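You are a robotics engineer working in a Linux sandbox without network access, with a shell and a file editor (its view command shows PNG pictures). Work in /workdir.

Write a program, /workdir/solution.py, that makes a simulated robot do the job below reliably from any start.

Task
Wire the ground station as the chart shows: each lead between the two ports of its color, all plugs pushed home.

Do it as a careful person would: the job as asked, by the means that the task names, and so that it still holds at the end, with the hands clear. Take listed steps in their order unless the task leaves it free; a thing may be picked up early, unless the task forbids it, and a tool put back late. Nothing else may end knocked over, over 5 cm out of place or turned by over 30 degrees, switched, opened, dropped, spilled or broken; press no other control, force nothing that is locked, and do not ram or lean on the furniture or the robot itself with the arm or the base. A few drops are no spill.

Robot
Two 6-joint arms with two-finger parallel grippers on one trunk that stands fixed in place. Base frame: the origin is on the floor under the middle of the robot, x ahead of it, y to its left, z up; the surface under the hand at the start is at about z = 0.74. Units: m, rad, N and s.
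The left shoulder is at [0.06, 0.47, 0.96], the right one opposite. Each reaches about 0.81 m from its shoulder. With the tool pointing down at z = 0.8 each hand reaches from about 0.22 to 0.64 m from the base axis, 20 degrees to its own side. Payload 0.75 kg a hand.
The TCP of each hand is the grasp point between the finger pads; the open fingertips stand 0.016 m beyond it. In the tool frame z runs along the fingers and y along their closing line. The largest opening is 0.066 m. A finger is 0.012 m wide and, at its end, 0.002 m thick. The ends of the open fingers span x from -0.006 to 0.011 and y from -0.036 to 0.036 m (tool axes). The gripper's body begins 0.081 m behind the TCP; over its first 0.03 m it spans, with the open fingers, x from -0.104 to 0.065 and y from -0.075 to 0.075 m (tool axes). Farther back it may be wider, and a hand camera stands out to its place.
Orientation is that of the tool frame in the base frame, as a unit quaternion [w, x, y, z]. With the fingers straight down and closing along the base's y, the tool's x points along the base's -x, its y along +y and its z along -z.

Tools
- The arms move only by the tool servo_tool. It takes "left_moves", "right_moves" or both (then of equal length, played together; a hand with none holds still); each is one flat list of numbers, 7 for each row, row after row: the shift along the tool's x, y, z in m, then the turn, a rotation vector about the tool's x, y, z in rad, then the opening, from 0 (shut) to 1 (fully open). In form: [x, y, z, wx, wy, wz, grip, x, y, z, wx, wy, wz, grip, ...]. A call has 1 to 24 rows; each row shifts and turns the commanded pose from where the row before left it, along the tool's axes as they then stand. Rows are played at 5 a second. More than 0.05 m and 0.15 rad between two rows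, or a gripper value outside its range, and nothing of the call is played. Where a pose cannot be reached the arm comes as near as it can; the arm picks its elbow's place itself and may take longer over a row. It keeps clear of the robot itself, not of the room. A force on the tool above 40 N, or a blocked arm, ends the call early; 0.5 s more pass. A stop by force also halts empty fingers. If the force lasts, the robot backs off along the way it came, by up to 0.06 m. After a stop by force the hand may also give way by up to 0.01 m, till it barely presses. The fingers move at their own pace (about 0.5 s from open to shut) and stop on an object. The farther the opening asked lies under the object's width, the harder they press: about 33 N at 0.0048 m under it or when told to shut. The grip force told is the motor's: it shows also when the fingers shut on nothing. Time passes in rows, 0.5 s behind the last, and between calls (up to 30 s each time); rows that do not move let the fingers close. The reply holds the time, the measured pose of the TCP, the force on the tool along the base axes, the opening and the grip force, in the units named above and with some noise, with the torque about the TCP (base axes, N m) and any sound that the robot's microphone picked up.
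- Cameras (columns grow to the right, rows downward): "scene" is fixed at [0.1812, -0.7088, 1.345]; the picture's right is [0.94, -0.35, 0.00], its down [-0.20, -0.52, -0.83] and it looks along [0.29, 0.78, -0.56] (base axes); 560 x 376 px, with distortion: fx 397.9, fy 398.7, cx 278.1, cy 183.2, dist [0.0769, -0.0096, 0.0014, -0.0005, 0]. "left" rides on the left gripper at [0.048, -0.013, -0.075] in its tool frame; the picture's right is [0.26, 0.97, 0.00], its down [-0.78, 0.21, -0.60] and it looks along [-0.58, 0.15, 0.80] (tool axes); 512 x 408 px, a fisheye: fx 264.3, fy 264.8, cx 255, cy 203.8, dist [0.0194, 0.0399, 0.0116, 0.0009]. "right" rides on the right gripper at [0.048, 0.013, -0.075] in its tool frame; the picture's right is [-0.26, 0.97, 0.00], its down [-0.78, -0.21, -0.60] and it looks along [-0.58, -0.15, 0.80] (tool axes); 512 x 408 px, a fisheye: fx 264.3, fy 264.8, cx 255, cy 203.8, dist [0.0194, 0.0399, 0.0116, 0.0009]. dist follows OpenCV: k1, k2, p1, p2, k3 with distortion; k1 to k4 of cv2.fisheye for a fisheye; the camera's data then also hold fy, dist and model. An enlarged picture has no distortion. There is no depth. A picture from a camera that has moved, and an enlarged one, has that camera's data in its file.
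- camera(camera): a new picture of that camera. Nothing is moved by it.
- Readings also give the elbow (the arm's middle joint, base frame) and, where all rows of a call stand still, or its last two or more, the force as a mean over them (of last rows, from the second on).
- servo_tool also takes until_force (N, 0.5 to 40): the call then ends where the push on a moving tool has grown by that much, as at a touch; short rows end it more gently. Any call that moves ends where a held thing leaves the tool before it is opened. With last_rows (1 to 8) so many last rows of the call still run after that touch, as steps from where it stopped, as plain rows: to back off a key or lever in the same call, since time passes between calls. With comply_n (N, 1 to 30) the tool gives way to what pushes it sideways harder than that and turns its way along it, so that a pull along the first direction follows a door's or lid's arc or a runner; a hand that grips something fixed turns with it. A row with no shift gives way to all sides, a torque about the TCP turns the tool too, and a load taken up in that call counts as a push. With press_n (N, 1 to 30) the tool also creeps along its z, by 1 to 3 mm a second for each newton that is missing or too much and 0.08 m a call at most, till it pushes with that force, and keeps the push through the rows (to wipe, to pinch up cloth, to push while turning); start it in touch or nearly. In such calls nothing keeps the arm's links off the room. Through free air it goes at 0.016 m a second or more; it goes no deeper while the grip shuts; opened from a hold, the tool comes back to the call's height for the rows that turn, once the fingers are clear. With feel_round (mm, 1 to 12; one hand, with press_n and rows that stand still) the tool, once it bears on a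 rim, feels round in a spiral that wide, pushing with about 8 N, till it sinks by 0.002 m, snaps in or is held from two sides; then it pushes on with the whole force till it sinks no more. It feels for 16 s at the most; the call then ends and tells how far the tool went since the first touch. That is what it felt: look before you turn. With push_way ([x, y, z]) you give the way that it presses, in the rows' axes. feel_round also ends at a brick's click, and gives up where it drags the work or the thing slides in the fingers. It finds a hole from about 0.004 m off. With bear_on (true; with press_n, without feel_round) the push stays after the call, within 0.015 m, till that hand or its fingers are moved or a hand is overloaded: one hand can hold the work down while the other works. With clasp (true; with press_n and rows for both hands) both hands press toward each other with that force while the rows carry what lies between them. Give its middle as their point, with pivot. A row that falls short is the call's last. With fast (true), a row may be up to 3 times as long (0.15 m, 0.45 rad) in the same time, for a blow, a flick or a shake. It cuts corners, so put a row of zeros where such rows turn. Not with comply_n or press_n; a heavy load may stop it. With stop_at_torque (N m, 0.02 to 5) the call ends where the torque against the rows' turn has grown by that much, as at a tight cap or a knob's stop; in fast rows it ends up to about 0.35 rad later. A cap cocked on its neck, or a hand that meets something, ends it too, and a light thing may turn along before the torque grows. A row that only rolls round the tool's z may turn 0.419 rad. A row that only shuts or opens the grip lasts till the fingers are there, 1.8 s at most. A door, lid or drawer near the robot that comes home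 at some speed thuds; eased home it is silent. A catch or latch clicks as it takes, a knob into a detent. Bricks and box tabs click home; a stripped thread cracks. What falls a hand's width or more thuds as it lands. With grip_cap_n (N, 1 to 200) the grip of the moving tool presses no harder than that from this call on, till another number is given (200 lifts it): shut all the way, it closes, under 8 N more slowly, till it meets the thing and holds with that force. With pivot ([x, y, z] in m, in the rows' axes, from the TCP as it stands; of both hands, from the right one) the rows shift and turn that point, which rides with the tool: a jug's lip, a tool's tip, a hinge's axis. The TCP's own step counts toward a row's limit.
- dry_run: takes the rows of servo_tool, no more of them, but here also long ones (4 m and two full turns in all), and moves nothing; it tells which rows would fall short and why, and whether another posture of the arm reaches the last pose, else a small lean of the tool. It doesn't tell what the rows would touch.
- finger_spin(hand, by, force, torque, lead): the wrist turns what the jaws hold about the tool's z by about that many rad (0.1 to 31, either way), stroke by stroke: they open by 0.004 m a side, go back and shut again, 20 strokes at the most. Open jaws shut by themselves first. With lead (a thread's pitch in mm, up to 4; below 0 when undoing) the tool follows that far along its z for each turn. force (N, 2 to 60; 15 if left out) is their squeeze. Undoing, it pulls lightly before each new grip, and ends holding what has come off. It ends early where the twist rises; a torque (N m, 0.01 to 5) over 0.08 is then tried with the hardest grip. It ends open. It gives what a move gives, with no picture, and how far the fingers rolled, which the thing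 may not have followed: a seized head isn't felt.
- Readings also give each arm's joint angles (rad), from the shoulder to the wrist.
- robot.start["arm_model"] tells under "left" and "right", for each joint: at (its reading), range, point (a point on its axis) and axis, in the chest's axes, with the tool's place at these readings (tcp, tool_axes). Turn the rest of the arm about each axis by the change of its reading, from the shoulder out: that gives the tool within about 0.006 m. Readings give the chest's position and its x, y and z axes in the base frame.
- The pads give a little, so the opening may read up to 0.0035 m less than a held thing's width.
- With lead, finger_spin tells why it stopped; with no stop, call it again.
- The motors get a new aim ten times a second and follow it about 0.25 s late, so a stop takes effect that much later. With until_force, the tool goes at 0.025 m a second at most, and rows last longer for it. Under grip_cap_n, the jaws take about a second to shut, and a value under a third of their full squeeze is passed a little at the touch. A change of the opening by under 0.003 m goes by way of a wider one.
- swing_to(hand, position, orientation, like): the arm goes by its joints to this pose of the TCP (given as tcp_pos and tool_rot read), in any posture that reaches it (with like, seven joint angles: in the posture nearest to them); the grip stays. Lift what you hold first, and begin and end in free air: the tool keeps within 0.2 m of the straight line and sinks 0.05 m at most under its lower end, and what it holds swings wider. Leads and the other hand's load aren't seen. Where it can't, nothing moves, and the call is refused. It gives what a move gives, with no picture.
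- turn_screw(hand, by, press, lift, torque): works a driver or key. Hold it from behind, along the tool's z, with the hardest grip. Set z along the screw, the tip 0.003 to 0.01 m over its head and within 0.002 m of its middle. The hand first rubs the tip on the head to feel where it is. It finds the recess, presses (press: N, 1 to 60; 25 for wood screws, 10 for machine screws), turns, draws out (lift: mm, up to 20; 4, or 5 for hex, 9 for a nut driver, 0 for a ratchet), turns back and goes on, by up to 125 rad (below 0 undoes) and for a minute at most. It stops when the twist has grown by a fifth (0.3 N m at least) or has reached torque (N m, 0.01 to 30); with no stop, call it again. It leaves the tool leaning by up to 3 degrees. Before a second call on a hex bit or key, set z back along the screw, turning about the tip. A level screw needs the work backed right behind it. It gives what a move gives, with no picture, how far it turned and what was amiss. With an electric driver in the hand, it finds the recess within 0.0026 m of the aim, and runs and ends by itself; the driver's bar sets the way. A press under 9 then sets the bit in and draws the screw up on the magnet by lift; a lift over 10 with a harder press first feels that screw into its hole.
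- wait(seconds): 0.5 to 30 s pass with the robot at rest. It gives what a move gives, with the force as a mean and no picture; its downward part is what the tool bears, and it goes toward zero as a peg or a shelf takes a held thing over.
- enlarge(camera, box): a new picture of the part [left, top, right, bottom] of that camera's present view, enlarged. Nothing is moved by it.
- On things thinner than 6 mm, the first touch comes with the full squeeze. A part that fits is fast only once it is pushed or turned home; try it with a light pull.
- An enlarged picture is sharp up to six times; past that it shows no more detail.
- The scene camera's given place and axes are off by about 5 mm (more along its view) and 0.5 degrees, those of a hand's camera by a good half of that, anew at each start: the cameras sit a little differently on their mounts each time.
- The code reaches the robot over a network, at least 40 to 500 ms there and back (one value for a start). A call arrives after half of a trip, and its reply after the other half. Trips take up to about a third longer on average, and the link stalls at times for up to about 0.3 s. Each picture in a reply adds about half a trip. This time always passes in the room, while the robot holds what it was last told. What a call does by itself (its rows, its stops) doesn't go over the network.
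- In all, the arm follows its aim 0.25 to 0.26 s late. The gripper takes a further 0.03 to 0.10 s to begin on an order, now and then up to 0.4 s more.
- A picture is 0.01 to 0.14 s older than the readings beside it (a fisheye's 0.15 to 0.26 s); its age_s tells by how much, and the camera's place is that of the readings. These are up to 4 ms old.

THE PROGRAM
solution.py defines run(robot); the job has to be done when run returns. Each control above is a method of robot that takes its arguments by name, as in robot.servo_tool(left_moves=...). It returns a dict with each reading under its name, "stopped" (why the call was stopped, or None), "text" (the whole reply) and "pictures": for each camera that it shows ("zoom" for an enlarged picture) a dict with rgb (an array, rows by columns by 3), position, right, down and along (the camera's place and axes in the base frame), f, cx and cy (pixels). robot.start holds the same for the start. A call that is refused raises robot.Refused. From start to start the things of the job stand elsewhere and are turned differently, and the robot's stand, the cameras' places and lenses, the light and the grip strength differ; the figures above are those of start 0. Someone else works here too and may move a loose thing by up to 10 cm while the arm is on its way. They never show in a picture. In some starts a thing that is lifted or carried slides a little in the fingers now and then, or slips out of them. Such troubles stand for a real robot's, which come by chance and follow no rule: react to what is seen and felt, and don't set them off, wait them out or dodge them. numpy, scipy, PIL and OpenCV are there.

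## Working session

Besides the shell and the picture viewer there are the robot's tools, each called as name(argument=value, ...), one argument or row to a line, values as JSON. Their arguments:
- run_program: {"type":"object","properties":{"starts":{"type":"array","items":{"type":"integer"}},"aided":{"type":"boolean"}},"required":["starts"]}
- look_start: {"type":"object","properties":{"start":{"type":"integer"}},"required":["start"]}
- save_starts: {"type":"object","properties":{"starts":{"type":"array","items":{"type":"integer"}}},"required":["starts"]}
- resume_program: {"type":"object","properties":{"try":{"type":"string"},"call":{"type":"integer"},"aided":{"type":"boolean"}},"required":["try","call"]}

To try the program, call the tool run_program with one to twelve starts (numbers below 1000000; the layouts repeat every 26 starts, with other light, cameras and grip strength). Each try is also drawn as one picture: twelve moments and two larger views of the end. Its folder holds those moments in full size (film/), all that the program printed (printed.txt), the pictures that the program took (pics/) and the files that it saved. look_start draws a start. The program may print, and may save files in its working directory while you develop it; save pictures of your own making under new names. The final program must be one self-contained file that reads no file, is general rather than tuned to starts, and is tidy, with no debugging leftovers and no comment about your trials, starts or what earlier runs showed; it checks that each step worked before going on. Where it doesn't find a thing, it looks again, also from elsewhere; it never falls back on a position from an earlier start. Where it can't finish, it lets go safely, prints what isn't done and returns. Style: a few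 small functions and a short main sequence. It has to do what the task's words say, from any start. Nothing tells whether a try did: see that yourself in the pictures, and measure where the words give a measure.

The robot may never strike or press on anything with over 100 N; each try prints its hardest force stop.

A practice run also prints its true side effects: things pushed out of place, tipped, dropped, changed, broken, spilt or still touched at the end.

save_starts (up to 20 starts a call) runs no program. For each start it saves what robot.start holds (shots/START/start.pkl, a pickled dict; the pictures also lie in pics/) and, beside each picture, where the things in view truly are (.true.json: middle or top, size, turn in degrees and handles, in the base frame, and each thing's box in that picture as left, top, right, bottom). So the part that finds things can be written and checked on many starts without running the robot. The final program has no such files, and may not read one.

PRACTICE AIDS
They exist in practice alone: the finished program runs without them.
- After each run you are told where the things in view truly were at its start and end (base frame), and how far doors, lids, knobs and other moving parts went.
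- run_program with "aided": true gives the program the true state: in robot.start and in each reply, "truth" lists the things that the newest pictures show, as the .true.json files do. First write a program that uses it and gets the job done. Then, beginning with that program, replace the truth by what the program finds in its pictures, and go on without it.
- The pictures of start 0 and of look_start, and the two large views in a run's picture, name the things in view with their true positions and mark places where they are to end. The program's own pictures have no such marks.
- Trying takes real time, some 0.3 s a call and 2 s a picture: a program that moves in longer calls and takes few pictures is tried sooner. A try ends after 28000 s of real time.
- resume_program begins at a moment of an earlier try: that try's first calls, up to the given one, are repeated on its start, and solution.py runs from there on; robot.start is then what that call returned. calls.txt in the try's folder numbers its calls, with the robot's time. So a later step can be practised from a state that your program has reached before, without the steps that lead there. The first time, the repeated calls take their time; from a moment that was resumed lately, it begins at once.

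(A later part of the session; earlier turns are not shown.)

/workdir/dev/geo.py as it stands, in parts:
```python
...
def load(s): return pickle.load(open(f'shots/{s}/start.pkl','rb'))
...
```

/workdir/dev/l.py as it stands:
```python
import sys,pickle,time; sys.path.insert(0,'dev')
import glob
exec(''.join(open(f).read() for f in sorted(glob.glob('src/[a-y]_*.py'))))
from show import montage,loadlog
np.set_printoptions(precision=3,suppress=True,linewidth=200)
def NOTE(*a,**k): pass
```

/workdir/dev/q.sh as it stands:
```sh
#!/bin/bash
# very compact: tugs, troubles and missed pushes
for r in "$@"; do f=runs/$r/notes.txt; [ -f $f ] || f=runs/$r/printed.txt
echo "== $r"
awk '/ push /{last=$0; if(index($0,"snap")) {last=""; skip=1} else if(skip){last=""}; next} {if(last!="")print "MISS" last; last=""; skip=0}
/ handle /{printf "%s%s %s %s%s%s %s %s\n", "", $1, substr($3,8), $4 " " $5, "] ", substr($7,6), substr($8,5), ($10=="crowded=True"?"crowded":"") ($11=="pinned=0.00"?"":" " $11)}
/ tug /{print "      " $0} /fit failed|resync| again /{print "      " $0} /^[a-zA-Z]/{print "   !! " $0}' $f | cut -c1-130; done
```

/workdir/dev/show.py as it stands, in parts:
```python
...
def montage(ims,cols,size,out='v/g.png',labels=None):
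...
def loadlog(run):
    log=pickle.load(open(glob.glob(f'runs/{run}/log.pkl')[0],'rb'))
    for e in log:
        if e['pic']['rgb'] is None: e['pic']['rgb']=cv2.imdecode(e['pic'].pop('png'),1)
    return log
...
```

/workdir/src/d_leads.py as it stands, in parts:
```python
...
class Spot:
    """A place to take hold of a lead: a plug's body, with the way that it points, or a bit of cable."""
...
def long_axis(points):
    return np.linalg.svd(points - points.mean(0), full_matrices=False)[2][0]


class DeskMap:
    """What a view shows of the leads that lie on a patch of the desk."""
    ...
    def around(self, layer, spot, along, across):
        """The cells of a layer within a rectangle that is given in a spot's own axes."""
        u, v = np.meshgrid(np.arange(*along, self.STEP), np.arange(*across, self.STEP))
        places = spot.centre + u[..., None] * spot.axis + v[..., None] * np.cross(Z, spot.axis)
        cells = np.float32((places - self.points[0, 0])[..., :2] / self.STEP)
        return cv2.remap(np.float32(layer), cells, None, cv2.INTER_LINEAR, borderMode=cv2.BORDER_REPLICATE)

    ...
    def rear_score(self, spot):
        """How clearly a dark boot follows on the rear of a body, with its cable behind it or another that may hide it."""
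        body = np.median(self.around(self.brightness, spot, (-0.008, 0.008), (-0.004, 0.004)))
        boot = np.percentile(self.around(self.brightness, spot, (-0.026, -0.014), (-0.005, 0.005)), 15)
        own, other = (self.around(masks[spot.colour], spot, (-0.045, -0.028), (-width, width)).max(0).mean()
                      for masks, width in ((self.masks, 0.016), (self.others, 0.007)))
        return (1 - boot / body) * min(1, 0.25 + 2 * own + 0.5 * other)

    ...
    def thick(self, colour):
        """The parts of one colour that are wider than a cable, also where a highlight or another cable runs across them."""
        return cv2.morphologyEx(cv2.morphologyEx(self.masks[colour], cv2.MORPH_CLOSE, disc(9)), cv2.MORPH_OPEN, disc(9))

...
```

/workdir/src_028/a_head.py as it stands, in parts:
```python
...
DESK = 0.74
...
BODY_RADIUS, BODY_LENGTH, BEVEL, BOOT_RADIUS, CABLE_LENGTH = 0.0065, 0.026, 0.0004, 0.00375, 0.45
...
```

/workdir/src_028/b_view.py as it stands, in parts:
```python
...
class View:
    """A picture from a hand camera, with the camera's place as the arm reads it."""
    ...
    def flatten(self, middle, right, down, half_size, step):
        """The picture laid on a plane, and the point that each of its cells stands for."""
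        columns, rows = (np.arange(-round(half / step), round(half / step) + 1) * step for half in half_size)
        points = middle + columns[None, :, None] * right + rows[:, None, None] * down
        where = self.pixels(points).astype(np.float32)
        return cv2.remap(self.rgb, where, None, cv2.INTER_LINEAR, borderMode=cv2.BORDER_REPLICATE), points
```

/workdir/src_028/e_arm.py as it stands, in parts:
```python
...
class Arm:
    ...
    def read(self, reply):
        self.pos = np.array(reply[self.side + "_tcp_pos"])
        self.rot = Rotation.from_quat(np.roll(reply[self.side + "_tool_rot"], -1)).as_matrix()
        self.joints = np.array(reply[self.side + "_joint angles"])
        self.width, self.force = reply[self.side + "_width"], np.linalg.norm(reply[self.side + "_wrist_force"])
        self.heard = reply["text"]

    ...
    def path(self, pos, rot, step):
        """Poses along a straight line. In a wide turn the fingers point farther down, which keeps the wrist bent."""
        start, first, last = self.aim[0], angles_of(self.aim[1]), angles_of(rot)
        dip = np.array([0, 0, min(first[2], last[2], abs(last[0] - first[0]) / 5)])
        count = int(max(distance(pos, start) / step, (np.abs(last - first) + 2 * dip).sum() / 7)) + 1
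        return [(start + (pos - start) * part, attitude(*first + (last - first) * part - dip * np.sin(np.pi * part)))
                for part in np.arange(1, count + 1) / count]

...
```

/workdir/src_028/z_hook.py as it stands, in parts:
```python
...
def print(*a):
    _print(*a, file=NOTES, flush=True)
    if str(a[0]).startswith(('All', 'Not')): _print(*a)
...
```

```bash
cd /workdir && dev/q.sh 029_start178 029_start137 029_start181; cat dev/w1.py; cat dev/show.py; cat dev/tr.py
```

```text
== 029_start178
101 blue at=[0.393 -0.130] MONITORDC right 
125 blue at=[0.392 -0.130] MONITORDC right 
149 blue at=[0.392 -0.130] MONITORDC right 
227 blue at=[0.309 0.244] POWERB left 
251 yellow at=[0.429 0.245] RECEIVERAV left 
275 yellow at=[0.429 0.245] RECEIVERAV left 
   !! the yellow lead did not lie to hand where it had been seen
323 blue at=[0.312 0.246] POWERB left 
347 blue at=[0.312 0.246] POWERB left 
371 blue at=[0.312 0.246] POWERB left 
450 green at=[0.368 -0.141] MONITORAV right 
474 yellow at=[0.429 0.245] RECEIVERAV left 
498 yellow at=[0.429 0.245] RECEIVERAV left 
   !! the yellow lead did not lie to hand where it had been seen
554 green at=[0.368 -0.141] MONITORAV right 
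578 yellow at=[0.429 0.245] RECEIVERAV left 
602 yellow at=[0.429 0.245] RECEIVERAV left 
       602 tug arm=left at=[0.425 0.199 0.746] angles=[87.4 0.0 30.0] end=[0.390 0.120 0.746] room=26.00
674 red at=[0.442 -0.237] POWERA None 
698 red at=[0.442 -0.237] POWERA None 
       698 tug arm=right at=[0.456 -0.072 0.746] angles=[60.3 0.0 30.0] end=[0.300 0.080 0.747] room=26.00
767 yellow at=[0.399 0.209] RECEIVERAV left 
   !! the yellow lead did not lie to hand where it had been seen
823 yellow at=[0.399 0.208] RECEIVERAV left 
847 yellow at=[0.399 0.208] RECEIVERAV left 
871 yellow at=[0.399 0.208] RECEIVERAV left 
   !! the yellow lead did not lie to hand where it had been seen
927 yellow at=[0.399 0.209] RECEIVERAV left 
951 yellow at=[0.399 0.209] RECEIVERAV left 
975 yellow at=[0.399 0.209] RECEIVERAV left 
       975 tug arm=left at=[0.377 0.169 0.746] angles=[62.4 0.0 30.0] end=[0.360 0.120 0.746] room=26.00
1045 yellow at=[0.399 0.177] RECEIVERAV left 
1069 red at=[0.489 0.205] RECEIVERDC left 
1150 red at=[0.394 -0.115] POWERA left crowded
      1150 tug arm=right at=[0.404 -0.051 0.746] angles=[70.7 0.0 30.0] end=[0.420 0.040 0.746] room=26.00
1222 red at=[0.393 -0.049] POWERA left 
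1307 yellow at=[0.382 0.192] RECEIVERAV left crowded
      1307 tug arm=right at=[0.343 -0.015 0.746] angles=[94.3 0.0 30.0] end=[0.330 -0.120 0.747] room=26.00
1384 yellow at=[0.365 0.090] RECEIVERAV left 
1475 yellow at=[0.443 -0.150] RECORDERIN right crowded
      1475 tug arm=right at=[0.416 -0.082 0.746] angles=[106.4 0.0 30.0] end=[0.390 -0.000 0.746] room=26.00
1559 yellow at=[0.419 -0.067] RECORDERIN left 
   !! the yellow lead did not lie to hand where it had been seen
1630 yellow at=[0.419 -0.067] RECORDERIN left 
   !! the yellow lead did not lie to hand where it had been seen
1701 yellow at=[0.419 -0.068] RECORDERIN left 
      1701 tug arm=right at=[0.399 -0.015 0.746] angles=[108.1 0.0 30.0] end=[0.390 0.040 0.747] room=26.00
1785 yellow at=[0.414 -0.025] RECORDERIN left 
   !! the yellow lead did not lie to hand where it had been seen
1856 yellow at=[0.414 -0.025] RECORDERIN left 
1880 yellow at=[0.416 -0.021] RECORDERIN left 
   !! the yellow lead did not lie to hand where it had been seen
1951 yellow at=[0.414 -0.025] RECORDERIN left 
      1951 tug arm=right at=[0.395 0.019 0.746] angles=[-16.1 0.0 30.0] end=[0.330 0.040 0.747] room=26.00
2032 yellow at=[0.382 0.012] RECORDERIN left 
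2056 yellow at=[0.381 0.012] RECORDERIN left 
   !! the yellow lead did not lie to hand where it had been seen
2127 green at=[0.406 -0.152] MONITORAV right 
2151 green at=[0.405 -0.151] MONITORAV right 
2229 green at=[0.354 0.211] RECORDEROUT left 
   !! the green lead did not lie to hand where it had been seen
2305 green at=[0.354 0.213] RECORDEROUT left 
2393 yellow at=[0.383 0.011] RECORDERIN left 
   !! the yellow lead did not lie to hand where it had been seen
   !! Not pushed home: RECORDER IN
== 029_start137
101 red at=[0.479 0.272] RECEIVERDC None 
       101 tug arm=left at=[0.476 0.224 0.746] angles=[66.2 -0.0 30.0] end=[0.390 0.200 0.747] room=26.00
156 red at=[0.397 0.273] RECEIVERDC left 
236 red at=[0.398 -0.188] POWERA None 
       236 tug arm=left at=[0.421 0.118 0.746] angles=[-99.4 0.0 30.0] end=[0.360 0.200 0.747] room=26.00
293 red at=[0.407 -0.098] POWERA left 
369 blue at=[0.517 0.144] MONITORDC None  pinned=0.15
       369 tug arm=left at=[0.303 0.283 0.746] angles=[96.1 0.0 30.0] end=[0.270 0.360 0.747] room=26.00
434 blue at=[0.497 0.143] MONITORDC None  pinned=0.05
       434 tug arm=left at=[0.338 0.204 0.746] angles=[116.5 0.0 30.0] end=[0.300 0.320 0.747] room=26.00
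       479 again w=11.20
MISS 491 push err=[17.1 -0.9 -2.0] push=20.00 F[-31.3 14.8 9.3] w11.2  true [0.517, 0.116, 0.78] -90.0 91
524 yellow at=[0.465 -0.121] RECORDERIN None 
548 yellow at=[0.470 -0.120] RECORDERIN None 
572 blue at=[0.435 0.181] MONITORDC None  pinned=0.07
572 yellow at=[0.470 -0.120] RECORDERIN None 
       572 tug arm=right at=[0.482 -0.076 0.746] angles=[59.9 0.0 30.0] end=[0.420 -0.000 0.747] room=26.00
641 yellow at=[0.401 -0.052] RECORDERIN None 
665 yellow at=[0.389 -0.043] RECORDERIN None 
689 blue at=[0.435 0.181] MONITORDC None  pinned=0.07
689 yellow at=[0.389 -0.043] RECORDERIN None 
       689 tug arm=right at=[0.436 -0.039 0.746] angles=[25.9 0.0 30.0] end=[0.420 0.080 0.747] room=26.00
756 yellow at=[0.379 0.016] RECORDERIN None 
780 yellow at=[0.379 0.016] RECORDERIN None 
804 blue at=[0.435 0.181] MONITORDC None  pinned=0.06
804 yellow at=[0.379 0.016] RECORDERIN None 
       804 tug arm=left at=[0.443 0.025 0.746] angles=[15.2 -0.0 30.0] end=[0.420 0.160 0.747] room=26.00
867 blue at=[0.436 0.181] POWERB left 
891 blue at=[0.435 0.182] POWERB left 
915 blue at=[0.435 0.182] MONITORDC None  pinned=0.07
915 yellow at=[0.351 0.334] RECEIVERAV left 
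996 yellow at=[0.441 0.229] RECORDERIN None 
996 yellow at=[0.354 0.140] RECORDERIN left 
   !! the left arm did not get through: out of reach
1049 yellow at=[0.356 0.139] RECORDERIN left 
1073 yellow at=[0.356 0.139] RECORDERIN left 
1097 blue at=[0.426 0.169] MONITORDC None  pinned=0.07
      1097 tug arm=left at=[0.295 0.264 0.746] angles=[99.7 0.0 30.0] end=[0.330 0.360 0.746] room=26.00
1168 yellow at=[0.347 0.142] RECORDERIN None 
1192 yellow at=[0.347 0.142] RECORDERIN None 
1216 yellow at=[0.347 0.142] RECORDERIN None 
      1216 tug arm=left at=[0.384 0.104 0.746] angles=[-27.3 0.0 30.0] end=[0.390 0.040 0.747] room=26.00
1288 yellow at=[0.335 0.051] RECORDERIN None 
1312 yellow at=[0.336 0.051] RECORDERIN None 
1336 yellow at=[0.336 0.051] RECORDERIN None 
      1336 tug arm=right at=[0.415 0.036 0.746] angles=[-4.7 0.0 30.0] end=[0.390 -0.080 0.747] room=26.00
1406 yellow at=[0.317 -0.077] RECORDERIN right 
1430 yellow at=[0.317 -0.077] RECORDERIN right 
1454 blue at=[0.410 0.167] MONITORDC None  pinned=0.02
      1454 tug arm=left at=[0.305 0.314 0.746] angles=[95.5 0.0 30.0] end=[0.270 0.360 0.746] room=26.00
1526 yellow at=[0.330 -0.065] RECORDERIN left 
1550 yellow at=[0.330 -0.065] RECORDERIN left 
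1574 yellow at=[0.330 -0.065] RECORDERIN left 
   !! the left arm did not get through: out of reach
1649 yellow at=[0.368 -0.054] RECORDERIN left 
1673 yellow at=[0.357 -0.043] RECORDERIN left 
1697 yellow at=[0.357 -0.043] RECORDERIN left 
1778 blue at=[0.376 0.192] POWERB left 
1802 blue at=[0.374 0.194] POWERB left 
1826 blue at=[0.374 0.194] POWERB left 
1910 blue at=[0.323 0.477] MONITORDC None 
      1910 tug arm=left at=[0.329 0.431 0.746] angles=[67.6 0.0 30.0] end=[0.330 0.080 0.746] room=26.00
1992 blue at=[0.307 0.156] MONITORDC right  pinned=0.14
1992 green at=[0.272 -0.166] MONITORAV right 
2074 blue at=[0.299 0.159] MONITORDC right  pinned=0.15
2074 green at=[0.246 0.116] RECORDEROUT right 
2160 blue at=[0.294 0.159] MONITORDC right 
   !! All eight plugs are home.
== 029_start181
101 yellow at=[0.448 0.254] RECEIVERAV left 
180 yellow at=[0.377 -0.179] RECORDERIN right 
258 blue at=[0.345 -0.119] MONITORDC right 
   !! the blue plug sits badly in the fingers
       296 again w=10.80
MISS 306 push err=[6.7 -1.1 -1.1] push=22.50 F[-32.6 6.3 1.9] w10.8  true [0.519, 0.26, 0.78] 92.0 91
347 red at=[0.309 0.377] RECEIVERDC left 
426 red at=[0.413 -0.116] POWERA None 
       426 tug arm=right at=[0.415 -0.054 0.746] angles=[84.3 0.0 30.0] end=[0.420 -0.000 0.747] room=26.00
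500 red at=[0.438 -0.074] POWERA left 
579 blue at=[0.349 -0.114] MONITORDC right 
657 blue at=[0.357 0.263] POWERB left 
739 green at=[0.237 -0.253] MONITORAV None 
       739 tug arm=right at=[0.241 -0.206 0.746] angles=[113.5 0.0 30.0] end=[0.300 -0.160 0.746] room=26.00
   !! the right arm did not get through: stopped in row 1 (right hand): the force on the tool passed its limit at 50 N (the readin
825 green at=[0.249 -0.269] MONITORAV None 
       825 tug arm=right at=[0.227 -0.226 0.746] angles=[130.6 0.0 30.0] end=[0.300 -0.160 0.746] room=26.00
915 green at=[0.341 -0.206] MONITORAV right 
      1043 tug arm=right at=[0.259 0.094 0.746] angles=[108.3 0.0 30.0] end=[0.330 0.040 0.746] room=26.00
1140 green at=[0.306 0.115] RECORDEROUT right 
   !! All eight plugs are home.
# one stitched top view of the desk per round: w1.py RUN lo hi [cols size]
exec(open('dev/l.py').read())
run,lo,hi=sys.argv[1],int(sys.argv[2]),int(sys.argv[3])
L=[e for e in loadlog(run) if e['tag']=='look_over']
import re,os
notes=open(f'runs/{run}/notes.txt').read().split('\n')
ims=[];labels=[]
for i in range(0,len(L)-5,6):
    G=L[i:i+6]; call=G[-1]['call']
    if not lo<=call<=hi: continue
    best=None
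    for e in G:
        v=View(e['pic'],e['balance'],e['shift'])
        rgb,P=v.flatten(np.r_[0.355,0.05,DESK+BODY_RADIUS],-Y,-X,(0.46,0.205),0.001)
        w=v.pixels(P); ins=((w>2)&(w<np.array(v.rgb.shape[1::-1])-3)).all(2)
        dark=cv2.dilate(cv2.morphologyEx(np.uint8(rgb.max(2)<0.33),cv2.MORPH_OPEN,disc(15)),disc(15))
        cost=distance(P,v.place)+(~ins)*10+dark*1.0
        if best is None: best,img=cost,rgb*ins[...,None]
        else: m=cost<best; img[m]=(rgb*ins[...,None])[m]; best=np.minimum(best,cost)
    img=(img*255).clip(0,255).astype(np.uint8).copy()
    px=lambda p:(int((0.05+0.46-p[1])*1000),int((0.355+0.205-p[0])*1000))
    lab=str(call)
    for l in notes:
        w=l.split()
        if w and w[0].isdigit() and call<=int(w[0])<=call+4:
            V=[np.array([float(x) for x in m.split()]) for m in re.findall(r'\[(.*?)\]',l)]
            if w[1]=='handle': cv2.circle(img,px(V[0]),20,(255,0,255),2); lab+=' '+w[6][5:]+' '+w[7][4:]
            if w[1]=='tug': cv2.arrowedLine(img,px(V[0]),px(V[2]),(0,255,255),2,tipLength=0.1); lab+=' tug '+w[2][4:]
    ims.append(img); labels.append(lab)
montage(ims,int(sys.argv[4]) if len(sys.argv)>4 else 3,int(sys.argv[5]) if len(sys.argv)>5 else 640,labels=labels)
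import sys,pickle,cv2,numpy as np,glob
def montage(ims,cols,size,out='v/g.png',labels=None):
    tiles=[]; H=max(int(size*im.shape[0]/im.shape[1]) for im in ims); H=min(H,int(size*1.6))
    for i,im in enumerate(ims):
        if im.ndim==2: im=np.dstack([im]*3)
        im=np.clip(im,0,255).astype(np.uint8); s=min(size/im.shape[1],H/im.shape[0]); im=cv2.resize(im,None,fx=s,fy=s,interpolation=cv2.INTER_AREA if s<1 else cv2.INTER_CUBIC)
        c=np.zeros((H,size,3),np.uint8); c[:im.shape[0],:im.shape[1]]=im[:H,:size]
        if labels: cv2.putText(c,str(labels[i]),(4,15),0,0.5,(255,0,255),2)
        tiles.append(c)
    while len(tiles)%cols: tiles.append(tiles[0]*0)
    cv2.imwrite(out,np.vstack([np.hstack(tiles[i:i+cols]) for i in range(0,len(tiles),cols)])[:,:,::-1])
def loadlog(run):
    log=pickle.load(open(glob.glob(f'runs/{run}/log.pkl')[0],'rb'))
    for e in log:
        if e['pic']['rgb'] is None: e['pic']['rgb']=cv2.imdecode(e['pic'].pop('png'),1)
    return log
if __name__=='__main__':
    # show.py cols size run lo hi [tags]
    cols,size,run,lo,hi=int(sys.argv[1]),int(sys.argv[2]),sys.argv[3],int(sys.argv[4]),int(sys.argv[5]); ims=[]; labels=[]
    for e in loadlog(run):
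        if lo<=e['call']<=hi and (len(sys.argv)<7 or any(t in e['tag'] for t in sys.argv[6].split(','))): ims.append(e['pic']['rgb'][::-1,::-1]); labels.append(f"{e['call']} {e['side'][0]} {e['tag']}")
    montage(ims,cols,size,'v/g.png',labels)
exec(open('dev/l.py').read())
import sys
run,colour,lo,hi=sys.argv[1],sys.argv[2],int(sys.argv[3]),int(sys.argv[4])
last=None
for e in loadlog(run):
    if lo<=e['call']<=hi:
        t=[(tuple(t['centre']),t['yaw'],t['tilt']) for t in e['truth'] or [] if t['name']==colour+' plug']
        print(e['call'],e['tag'],e['side'],e['pos'],t)
```

```bash
cd /workdir && grep -n "did not lie" -B6 runs/029_start178/notes.txt | head -60; python3 dev/show.py 4 480 029_start178 275 300 hover
```

```text
40- 227 plugs seen=5 free=7
41- 227 handle colour=blue at=[0.309 0.244 0.746] port=POWERB arm=left bold=False crowded=False pinned=0.00 near=green
42- 251 plugs seen=6 free=7
43- 251 handle colour=yellow at=[0.429 0.245 0.746] port=RECEIVERAV arm=left bold=False crowded=False pinned=0.00 near=
44- 275 plugs seen=6 free=7
45- 275 handle colour=yellow at=[0.429 0.245 0.746] port=RECEIVERAV arm=left bold=False crowded=False pinned=0.00 near=
46:the yellow lead did not lie to hand where it had been seen
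--
78- 450 plugs seen=4 free=6
79- 450 handle colour=green at=[0.368 -0.141 0.746] port=MONITORAV arm=right bold=False crowded=False pinned=0.00 near=
80- 474 plugs seen=5 free=6
81- 474 handle colour=yellow at=[0.429 0.245 0.746] port=RECEIVERAV arm=left bold=False crowded=False pinned=0.00 near=
82- 498 plugs seen=5 free=6
83- 498 handle colour=yellow at=[0.429 0.245 0.746] port=RECEIVERAV arm=left bold=False crowded=False pinned=0.00 near=
84:the yellow lead did not lie to hand where it had been seen
--
130- 731 label score=0.91 rise=[-0.0 0.2 -1.0]
131- 739   fit q=0.91 tool=[16.5 0.4 -34.2] yaw_pitch=[-2.0 2.1] w=66.00 true=([0.516, -0.16, 0.78], -92.0, 89)
132- 739 seated port=MONITORDC off=[-1.1 1.7 0.8]
133- 739 label score=0.93 rise=[0.0 -0.2 -1.0]
134- 767 plugs seen=6 free=6
135- 767 handle colour=yellow at=[0.399 0.209 0.746] port=RECEIVERAV arm=left bold=False crowded=False pinned=0.00 near=
136:the yellow lead did not lie to hand where it had been seen
--
143- 823 plugs seen=5 free=6
144- 823 handle colour=yellow at=[0.399 0.208 0.746] port=RECEIVERAV arm=left bold=False crowded=False pinned=0.00 near=
145- 847 plugs seen=5 free=6
146- 847 handle colour=yellow at=[0.399 0.208 0.746] port=RECEIVERAV arm=left bold=False crowded=False pinned=0.00 near=
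147- 871 plugs seen=5 free=6
148- 871 handle colour=yellow at=[0.399 0.208 0.746] port=RECEIVERAV arm=left bold=False crowded=False pinned=0.00 near=
149:the yellow lead did not lie to hand where it had been seen
--
328-1523 label score=0.92 rise=[-0.0 0.2 -0.8]
329-1531   fit q=0.89 tool=[17.0 1.0 -35.4] yaw_pitch=[-2.2 3.0] w=66.00 true=([0.516, -0.16, 0.78], -90.0, 90)
330-1531 seated port=MONITORDC off=[-1.7 1.9 1.0]
331-1531 label score=0.92 rise=[0.0 -0.2 -1.0]
332-1559 plugs seen=3 free=3
333-1559 handle colour=yellow at=[0.419 -0.067 0.747] port=RECORDERIN arm=left bold=False crowded=False pinned=0.00 near=
334:the yellow lead did not lie to hand where it had been seen
--
346-1594 label score=0.92 rise=[-0.0 0.2 -0.8]
347-1602   fit q=0.89 tool=[17.4 0.4 -35.4] yaw_pitch=[-2.4 3.4] w=66.00 true=([0.516, -0.16, 0.78], -90.0, 90)
348-1602 seated port=MONITORDC off=[-1.4 1.9 1.0]
349-1602 label score=0.93 rise=[0.0 -0.2 -1.0]
350-1630 plugs seen=3 free=3
351-1630 handle colour=yellow at=[0.419 -0.067 0.747] port=RECORDERIN arm=left bold=False crowded=False pinned=0.00 near=
352:the yellow lead did not lie to hand where it had been seen
--
390-1749 label score=0.91 rise=[-0.0 0.2 -1.0]
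391-1757   fit q=0.91 tool=[18.2 0.7 -35.1] yaw_pitch=[-2.1 3.6] w=66.00 true=([0.516, -0.16, 0.78], -90.0, 90)
392-1757 seated port=MONITORDC off=[-1.4 1.8 1.0]
393-1757 label score=0.92 rise=[0.0 -0.2 -1.0]
394-1785 plugs seen=3 free=3
395-1785 handle colour=yellow at=[0.414 -0.025 0.747] port=RECORDERIN arm=left bold=False crowded=False pinned=0.00 near=
396:the yellow lead did not lie to hand where it had been seen
--
410-1828 seated port=MONITORDC off=[-0.9 1.8 0.7]
411-1828 label score=0.93 rise=[0.0 -0.2 -1.0]
412-1856 plugs seen=2 free=3
413-1856 handle colour=yellow at=[0.414 -0.025 0.747] port=RECORDERIN arm=left bold=False crowded=False pinned=0.00 near=
```

View /workdir/v/g.png

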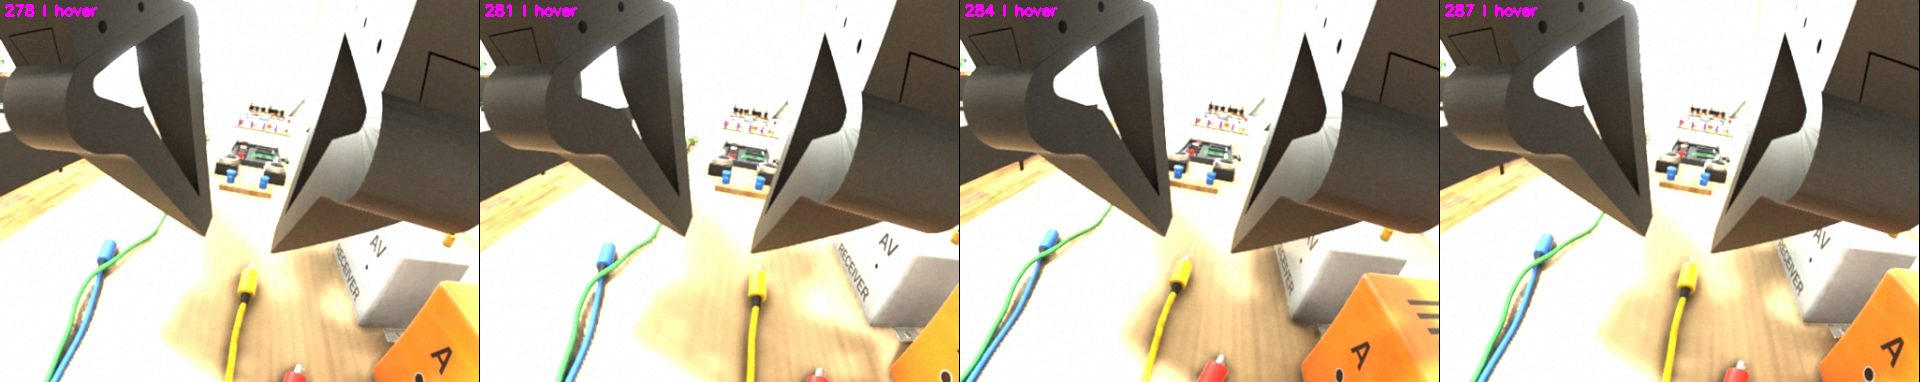

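```bash
cd /workdir && cat dev/l.py; cat > dev/z1.py <<'E'
exec(open('dev/l.py').read())
run=sys.argv[1]; colour=sys.argv[2]; at=np.array([float(x) for x in sys.argv[3].split(',')]+[0.746])
ims=[];labels=[]
for e in loadlog(run):
    if int(sys.argv[4])<=e['call']<=int(sys.argv[5]) and e['tag'] in ('hover','look_over') and (len(sys.argv)<7 or e['side']==sys.argv[6]):
        v=View(e['pic'],e['balance'],e['shift']); d=DeskMap(v,at,(0.06,0.06))
        rgb,_=v.flatten(np.r_[at[:2],DESK+BODY_RADIUS],X,Y,(0.06,0.06),0.001)
        count, labels_ = cv2.connectedComponents(d.thick(colour))
        print(e['call'],e['balance'],[(int((labels_==l).sum())) for l in range(1,count)])
        for l in range(1,count):
            blob=d.points[labels_==l]
            for way in (1,-1):
                s=Spot(colour,blob.mean(0),way*long_axis(blob),d)
                print('   ',s.centre,s.axis,d.rear_score(s),[np.median(d.around(d.masks[colour], s, along, (-0.012, 0.012)).sum(0)) for along in ((-0.044, -0.028), (-0.008, 0.008), (0.02, 0.04))])
        ims+= [rgb*255,d.masks[colour]*255,d.thick(colour)*255]; labels+=[e['call']]*3
montage(ims,6,300,labels=labels)
E
python3 dev/z1.py 029_start178 yellow 0.43,0.245 275 300 left
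```

```text
import sys,pickle,time; sys.path.insert(0,'dev')
import glob
exec(''.join(open(f).read() for f in sorted(glob.glob('src/[a-y]_*.py'))))
from show import montage,loadlog
np.set_printoptions(precision=3,suppress=True,linewidth=200)
def NOTE(*a,**k): pass
278 [0.98  1.    1.045] []
281 [0.98  1.    1.045] [98]
    [0.431 0.248 0.746] [0.959 0.285 0.   ] 0.0011999458 [np.float32(0.0), np.float32(7.6884766), np.float32(0.0)]
    [0.431 0.248 0.746] [-0.959 -0.285 -0.   ] 0.0046769977 [np.float32(0.0), np.float32(7.651367), np.float32(0.0)]
284 [0.98  1.    1.045] [93]
    [0.436 0.248 0.746] [-0.224 -0.975 -0.   ] 0.009917244 [np.float32(0.0), np.float32(8.7109375), np.float32(4.229492)]
    [0.436 0.248 0.746] [0.224 0.975 0.   ] 0.42461568 [np.float32(4.5874023), np.float32(8.7109375), np.float32(0.0)]
287 [0.98  1.    1.045] [103]
    [0.433 0.245 0.746] [-0.983 -0.182 -0.   ] -0.026856393 [np.float32(0.0), np.float32(6.6621094), np.float32(0.0)]
    [0.433 0.245 0.746] [0.983 0.182 0.   ] -0.04457006 [np.float32(0.0), np.float32(7.298828), np.float32(0.0)]
```

View /workdir/v/g.png

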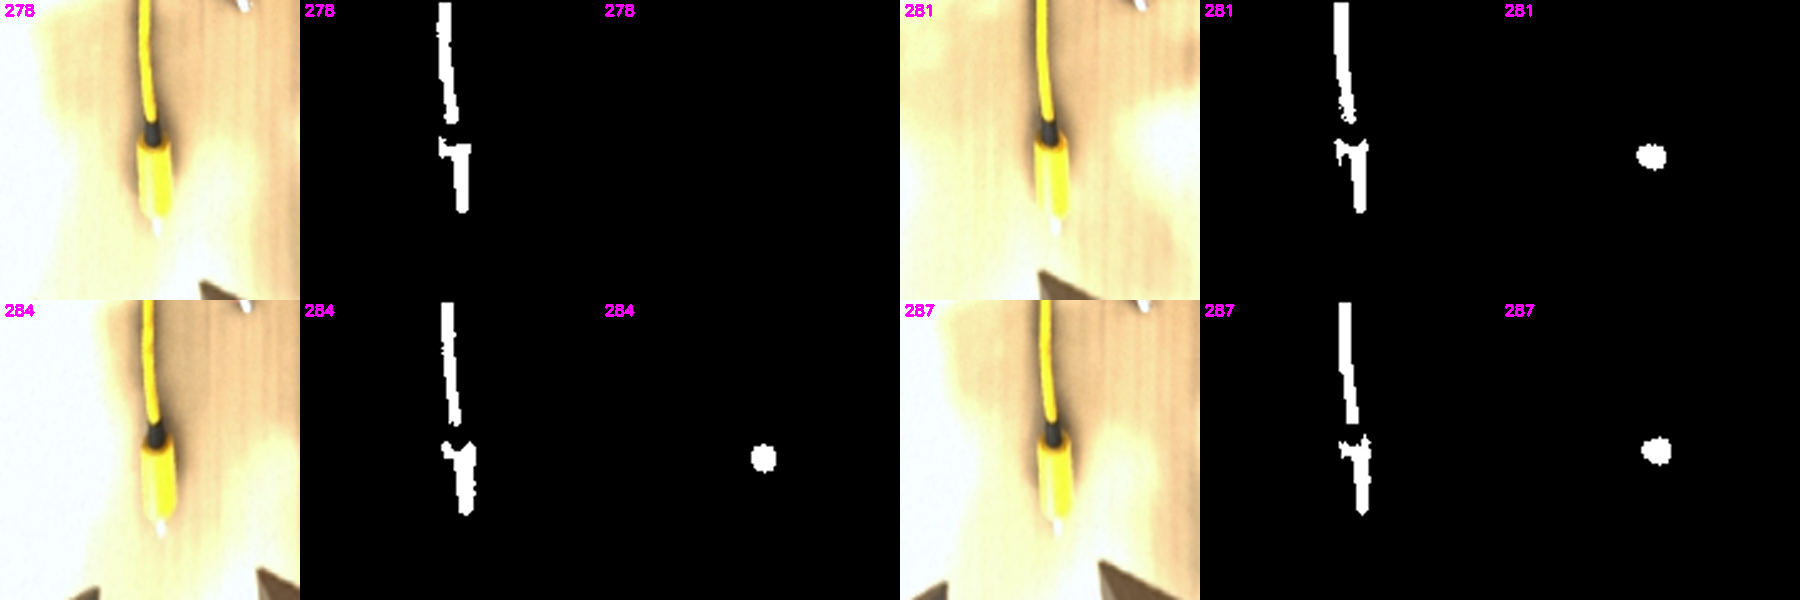

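```bash
cd /workdir && cat > dev/z2.py <<'E'
exec(open('dev/l.py').read())
run='029_start178'
np.set_printoptions(linewidth=250)
for e in loadlog(run):
    if e['call'] in (278,284):
        v=View(e['pic'],1.0,e['shift'])
        rgb,_=v.flatten(np.r_[0.432,0.252,DESK+BODY_RADIUS],X,Y,(0.014,0.012),0.001)
        for r in (6,12,18):
            print(np.int32(rgb[r].T*255)); 
        print()
E
python3 dev/z2.py; python3 dev/show.py 6 320 029_start178 250 275 look_over
```

```text
[[251 246 238 221 208 202 191 238 255 255 252 248 245 243 249 250 247 248 255 255 235 175 178 190 212 232 249 254 255]
 [214 204 197 182 171 167 159 217 251 252 243 227 214 208 216 217 218 219 237 250 201 136 142 152 172 191 206 216 225]
 [149 144 138 126 119 118  94 109  94  79  75  72  62  55  59  57  52  50  66  94  91  72  92 101 117 130 143 151 159]]
[[251 243 232 217 208 193 178 214 255 255 255 255 254 253 253 253 253 251 252 253 254 217 200 210 231 249 252 254 254]
 [217 203 191 177 172 160 146 189 254 254 255 254 254 254 254 253 254 253 252 252 246 187 162 173 190 208 221 235 247]
 [152 141 133 124 122 114  95 106 128 114 129 144 131 105  83  73  69  64  65  78 107  99 104 116 131 145 154 166 175]]
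[[251 253 249 233 218 201 188 198 249 254 251 254 254 254 251 254 254 254 255 254 254 253 248 253 255 255 255 255 255]
 [230 222 210 193 180 168 158 170 246 251 252 254 254 254 251 255 254 254 255 254 252 246 221 223 235 249 254 255 255]
 [164 159 150 138 128 119 110 101 132 116 129 154 154 125  93  78  70  68  73  81 108 141 143 155 167 181 188 191 198]]

[[254 254 253 253 255 254 253 251 249 255 252 236 228 216 208 208 204 211 237 254 255 253 171 138 151 169 187 208 224]
 [254 254 253 253 250 234 223 214 220 236 224 197 182 166 158 158 153 159 193 228 241 227 135 107 120 135 151 169 183]
 [224 214 203 191 185 172 161 151 132 109  69  46  50  50  49  45  33  24  36  50  63  85  55  63  82  91  99 116 125]]
[[254 254 253 254 254 252 251 251 246 255 255 253 254 254 255 253 253 254 254 253 254 255 219 152 163 176 196 215 228]
 [254 255 254 253 247 233 222 217 217 252 255 253 254 254 254 255 254 254 254 253 254 249 195 119 131 142 158 175 188]
 [222 210 202 193 182 169 163 156 142 143 127 131 135 120  95  77  66  59  57  55  62  88  88  60  86  96 107 122 129]]
[[255 255 255 255 255 255 253 252 248 254 253 254 255 254 254 253 251 254 255 253 252 255 247 209 203 211 226 245 253]
 [254 255 254 255 255 251 238 230 224 247 251 254 255 255 254 254 252 255 255 254 251 249 223 171 166 176 188 205 213]
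 [218 211 203 199 192 185 175 167 154 153 137 141 154 147 117  90  71  65  62  57  58  79  97  93 110 123 131 144 152]]
```

View /workdir/v/g.png

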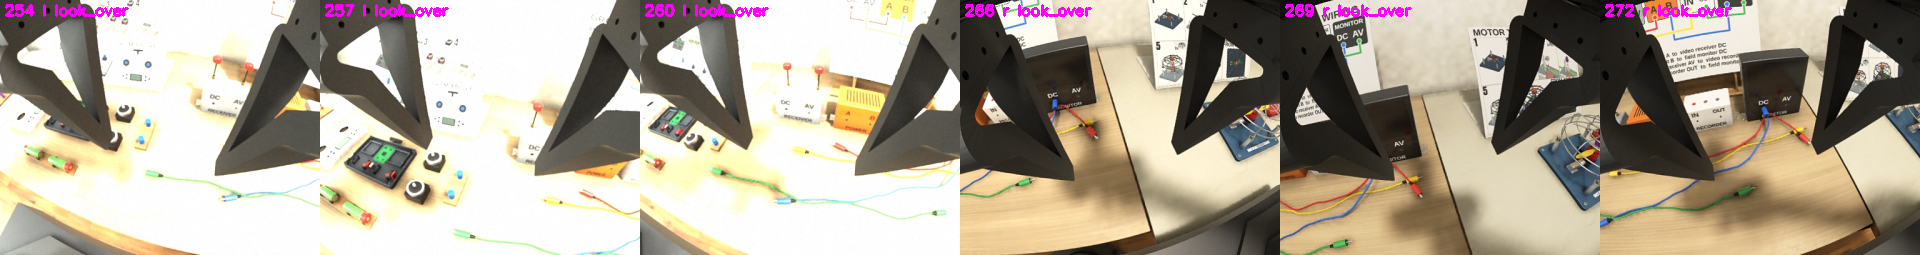

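```bash
cd /workdir && ls shots | wc -l; ls shots | head -80 | tr '\n' ' '; cat > dev/z3.py <<'E'
exec(open('dev/l.py').read())
import os,re
seen={}
for d in sorted(glob.glob('runs/0*_start*'),reverse=True):
    s=int(d.split('start')[1])
    if s in seen or not os.path.exists(d+'/log.pkl'): continue
    log=pickle.load(open(d+'/log.pkl','rb'))
    out=[]
    for side in ('left','right'):
        es=[e for e in log if e.get('tag')=='look_over' and e['side']==side][:3]
        if not es: continue
        fr=[]
        for e in es:
            rgb=e['pic']['rgb'] if e['pic']['rgb'] is not None else cv2.imdecode(e['pic']['png'],1)
            near=rgb[40:150,130:380].reshape(-1,3)
            fr.append(np.median(near,axis=0))
        out.append(np.median(fr,axis=0))
    if len(out)==2: seen[s]=out
for s,o in sorted(seen.items(),key=lambda t:-max(x.sum() for x in t[1])): print(s,o[0],o[1])
E
python3 dev/z3.py
```

```text
26
0 1 10 11 12 13 14 15 16 17 18 19 2 20 21 22 23 24 25 3 4 5 6 7 8 9 178 [255. 255. 253.] [185. 157. 114.]
1 [242.  208.5 156. ] [189. 147. 102.]
50 [242. 210. 149.] [189. 159. 108.]
35 [229. 206. 164.] [189. 156. 110.]
75 [231. 192. 145.] [190. 157. 120.]
168 [225. 193. 142.] [165. 141.  99.]
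25 [232. 189. 133.] [188. 156. 109.]
29 [160. 138. 108.] [214. 193. 146.]
118 [210. 185. 146.] [216.5 186.  145. ]
117 [227. 185. 131.] [177. 142.  99.]
120 [221. 182. 138.] [197. 163. 125.]
113 [216. 186. 137.] [156. 129.  90.]
174 [216. 182. 139.] [186. 160. 133.]
9 [218. 181. 133.] [172. 133.  91.]
39 [208. 184. 138.] [158. 143. 107.]
43 [215. 182. 133.] [160. 132.  95.]
124 [199. 180. 147.] [168. 150. 116.]
162 [204. 178. 142.] [180. 162. 119.]
119 [206. 177. 140.] [160. 143. 112.]
37 [216. 177. 130.] [158. 132.  91.]
76 [209. 180. 129.] [177. 147. 105.]
18 [200. 174. 133.] [164. 144. 111.]
38 [199. 174. 132.] [134. 120.  91.]
71 [202. 168. 125.] [153. 124.  88.]
63 [193. 166. 130.] [175. 136.  95.]
41 [197. 166. 121.] [167. 138. 101.]
10 [198. 164. 115.] [151. 121.  83.]
12 [201. 162. 109.] [140.5 114.   76. ]
5 [189. 162. 120.] [154. 126.  92.]
144 [188. 160. 121.] [188. 159. 121.]
21 [187. 159. 123.] [155. 130.  99.]
112 [192. 157. 118.] [110.  89.  64.]
42 [193. 160. 114.] [159. 129.  93.]
34 [190. 156. 119.] [140. 108.  76.]
110 [193. 156. 115.] [156. 134.  96.]
49 [196. 155. 112.] [172. 140. 103.]
121 [186. 158. 118.] [184. 156. 114.]
109 [191. 156. 115.] [164. 135.  98.]
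106 [192. 156. 114.] [169. 136.  98.]
45 [182. 156. 124.] [162. 133. 101.]
62 [181. 160. 120.] [139. 112.  78.]
26 [174. 142. 102.] [188. 158. 114.]
170 [176. 160. 121.] [167. 137.  98.]
136 [184. 154. 114.] [137. 106.  74.]
163 [180. 150. 118.] [152. 126.  93.]
100 [189. 152. 107.] [174.  142.   96.5]
32 [180. 152. 113.] [128. 123.  94.]
14 [193. 148. 104.] [176. 126.  83.]
104 [187. 148. 108.] [147. 119.  85.]
44 [186. 150. 107.] [162. 129.  92.]
156 [173. 147. 118.] [147. 129. 104.]
108 [174. 151. 113.] [143. 125.  94.]
107 [177. 149. 110.] [134. 108.  76.]
152 [173. 149. 110.] [168. 135.  93.]
125 [176. 149. 107.] [155. 127.  89.]
189 [181. 146. 104.] [146. 122.  87.]
48 [176. 147. 107.] [141. 115.  80.]
20 [170. 145. 112.] [157. 139. 106.]
4 [183. 141. 100.] [142. 116.  85.]
51 [172. 146. 105.] [161. 134.  96.]
181 [169. 143. 110.] [152. 121.  87.]
28 [178. 143. 101.] [158. 124.  86.]
31 [177. 141. 102.] [150. 121.  87.]
142 [180. 139.  96.] [131. 113.  81.]
105 [170. 138. 104.] [127. 112.  82.]
74 [166. 142. 104.] [164. 135.  97.]
7 [174. 140.  97.] [143. 120.  84.]
130 [158. 124.  85.] [172. 141.  94.]
137 [166. 132.  93.] [134. 105.  71.]
111 [157. 132. 102.] [135. 115.  86.]
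64 [162. 131.  94.] [133.  108.   75.5]
36 [154. 136.  97.] [133. 111.  77.]
13 [154. 132. 101.] [137. 119.  89.]
179 [158. 127.  92.] [143. 112.  81.]
```

```bash
cd /workdir && ls runs/029_start178/pics | head -8; python3 - <<'E'
import sys; sys.path.insert(0,'dev')
from show import *
ims=[];labels=[]
for r in ('029_start178','029_start168','029_start179'):
    for f in sorted(glob.glob(f'runs/{r}/pics/*.png'))[:4]:
        ims.append(cv2.imread(f)[:,:,::-1]); labels.append(r[4:]+' '+f.split('/')[-1])
montage(ims,4,400,labels=labels)
E
```

```text
000_left.json
000_left.png
000_right.json
000_right.png
000_scene.json
000_scene.png
003_left.json
003_left.png
```

View /workdir/v/g.png

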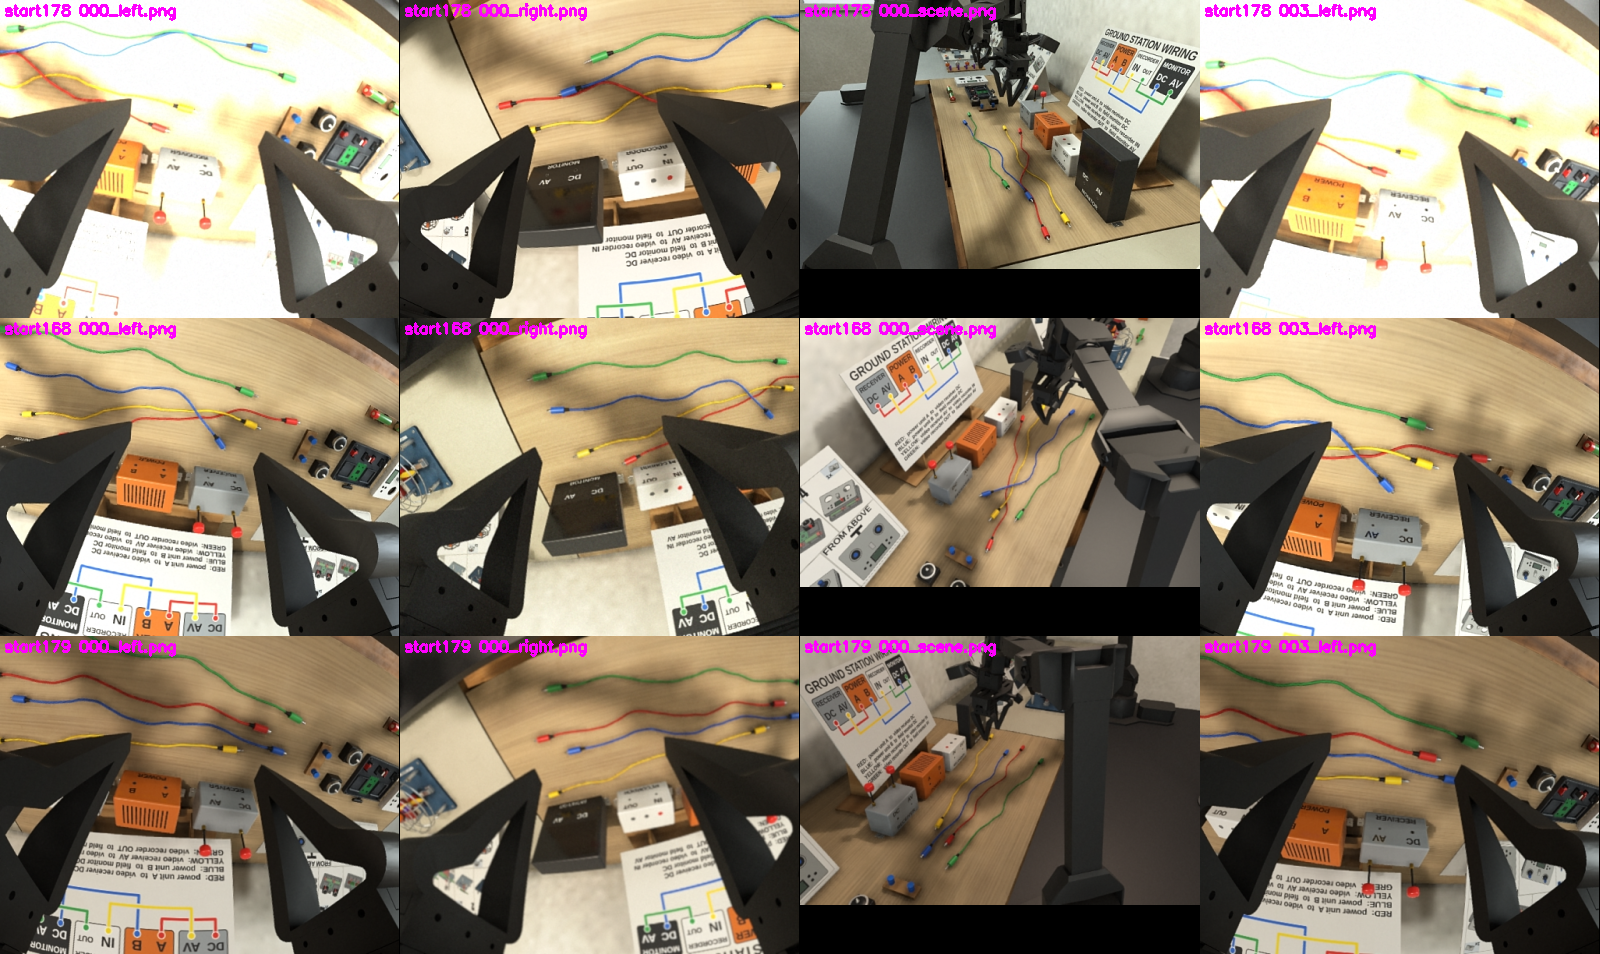

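```bash
cd /workdir && python3 dev/w1.py 029_start189 0 1300 3 640
```

```text
(no output)
```

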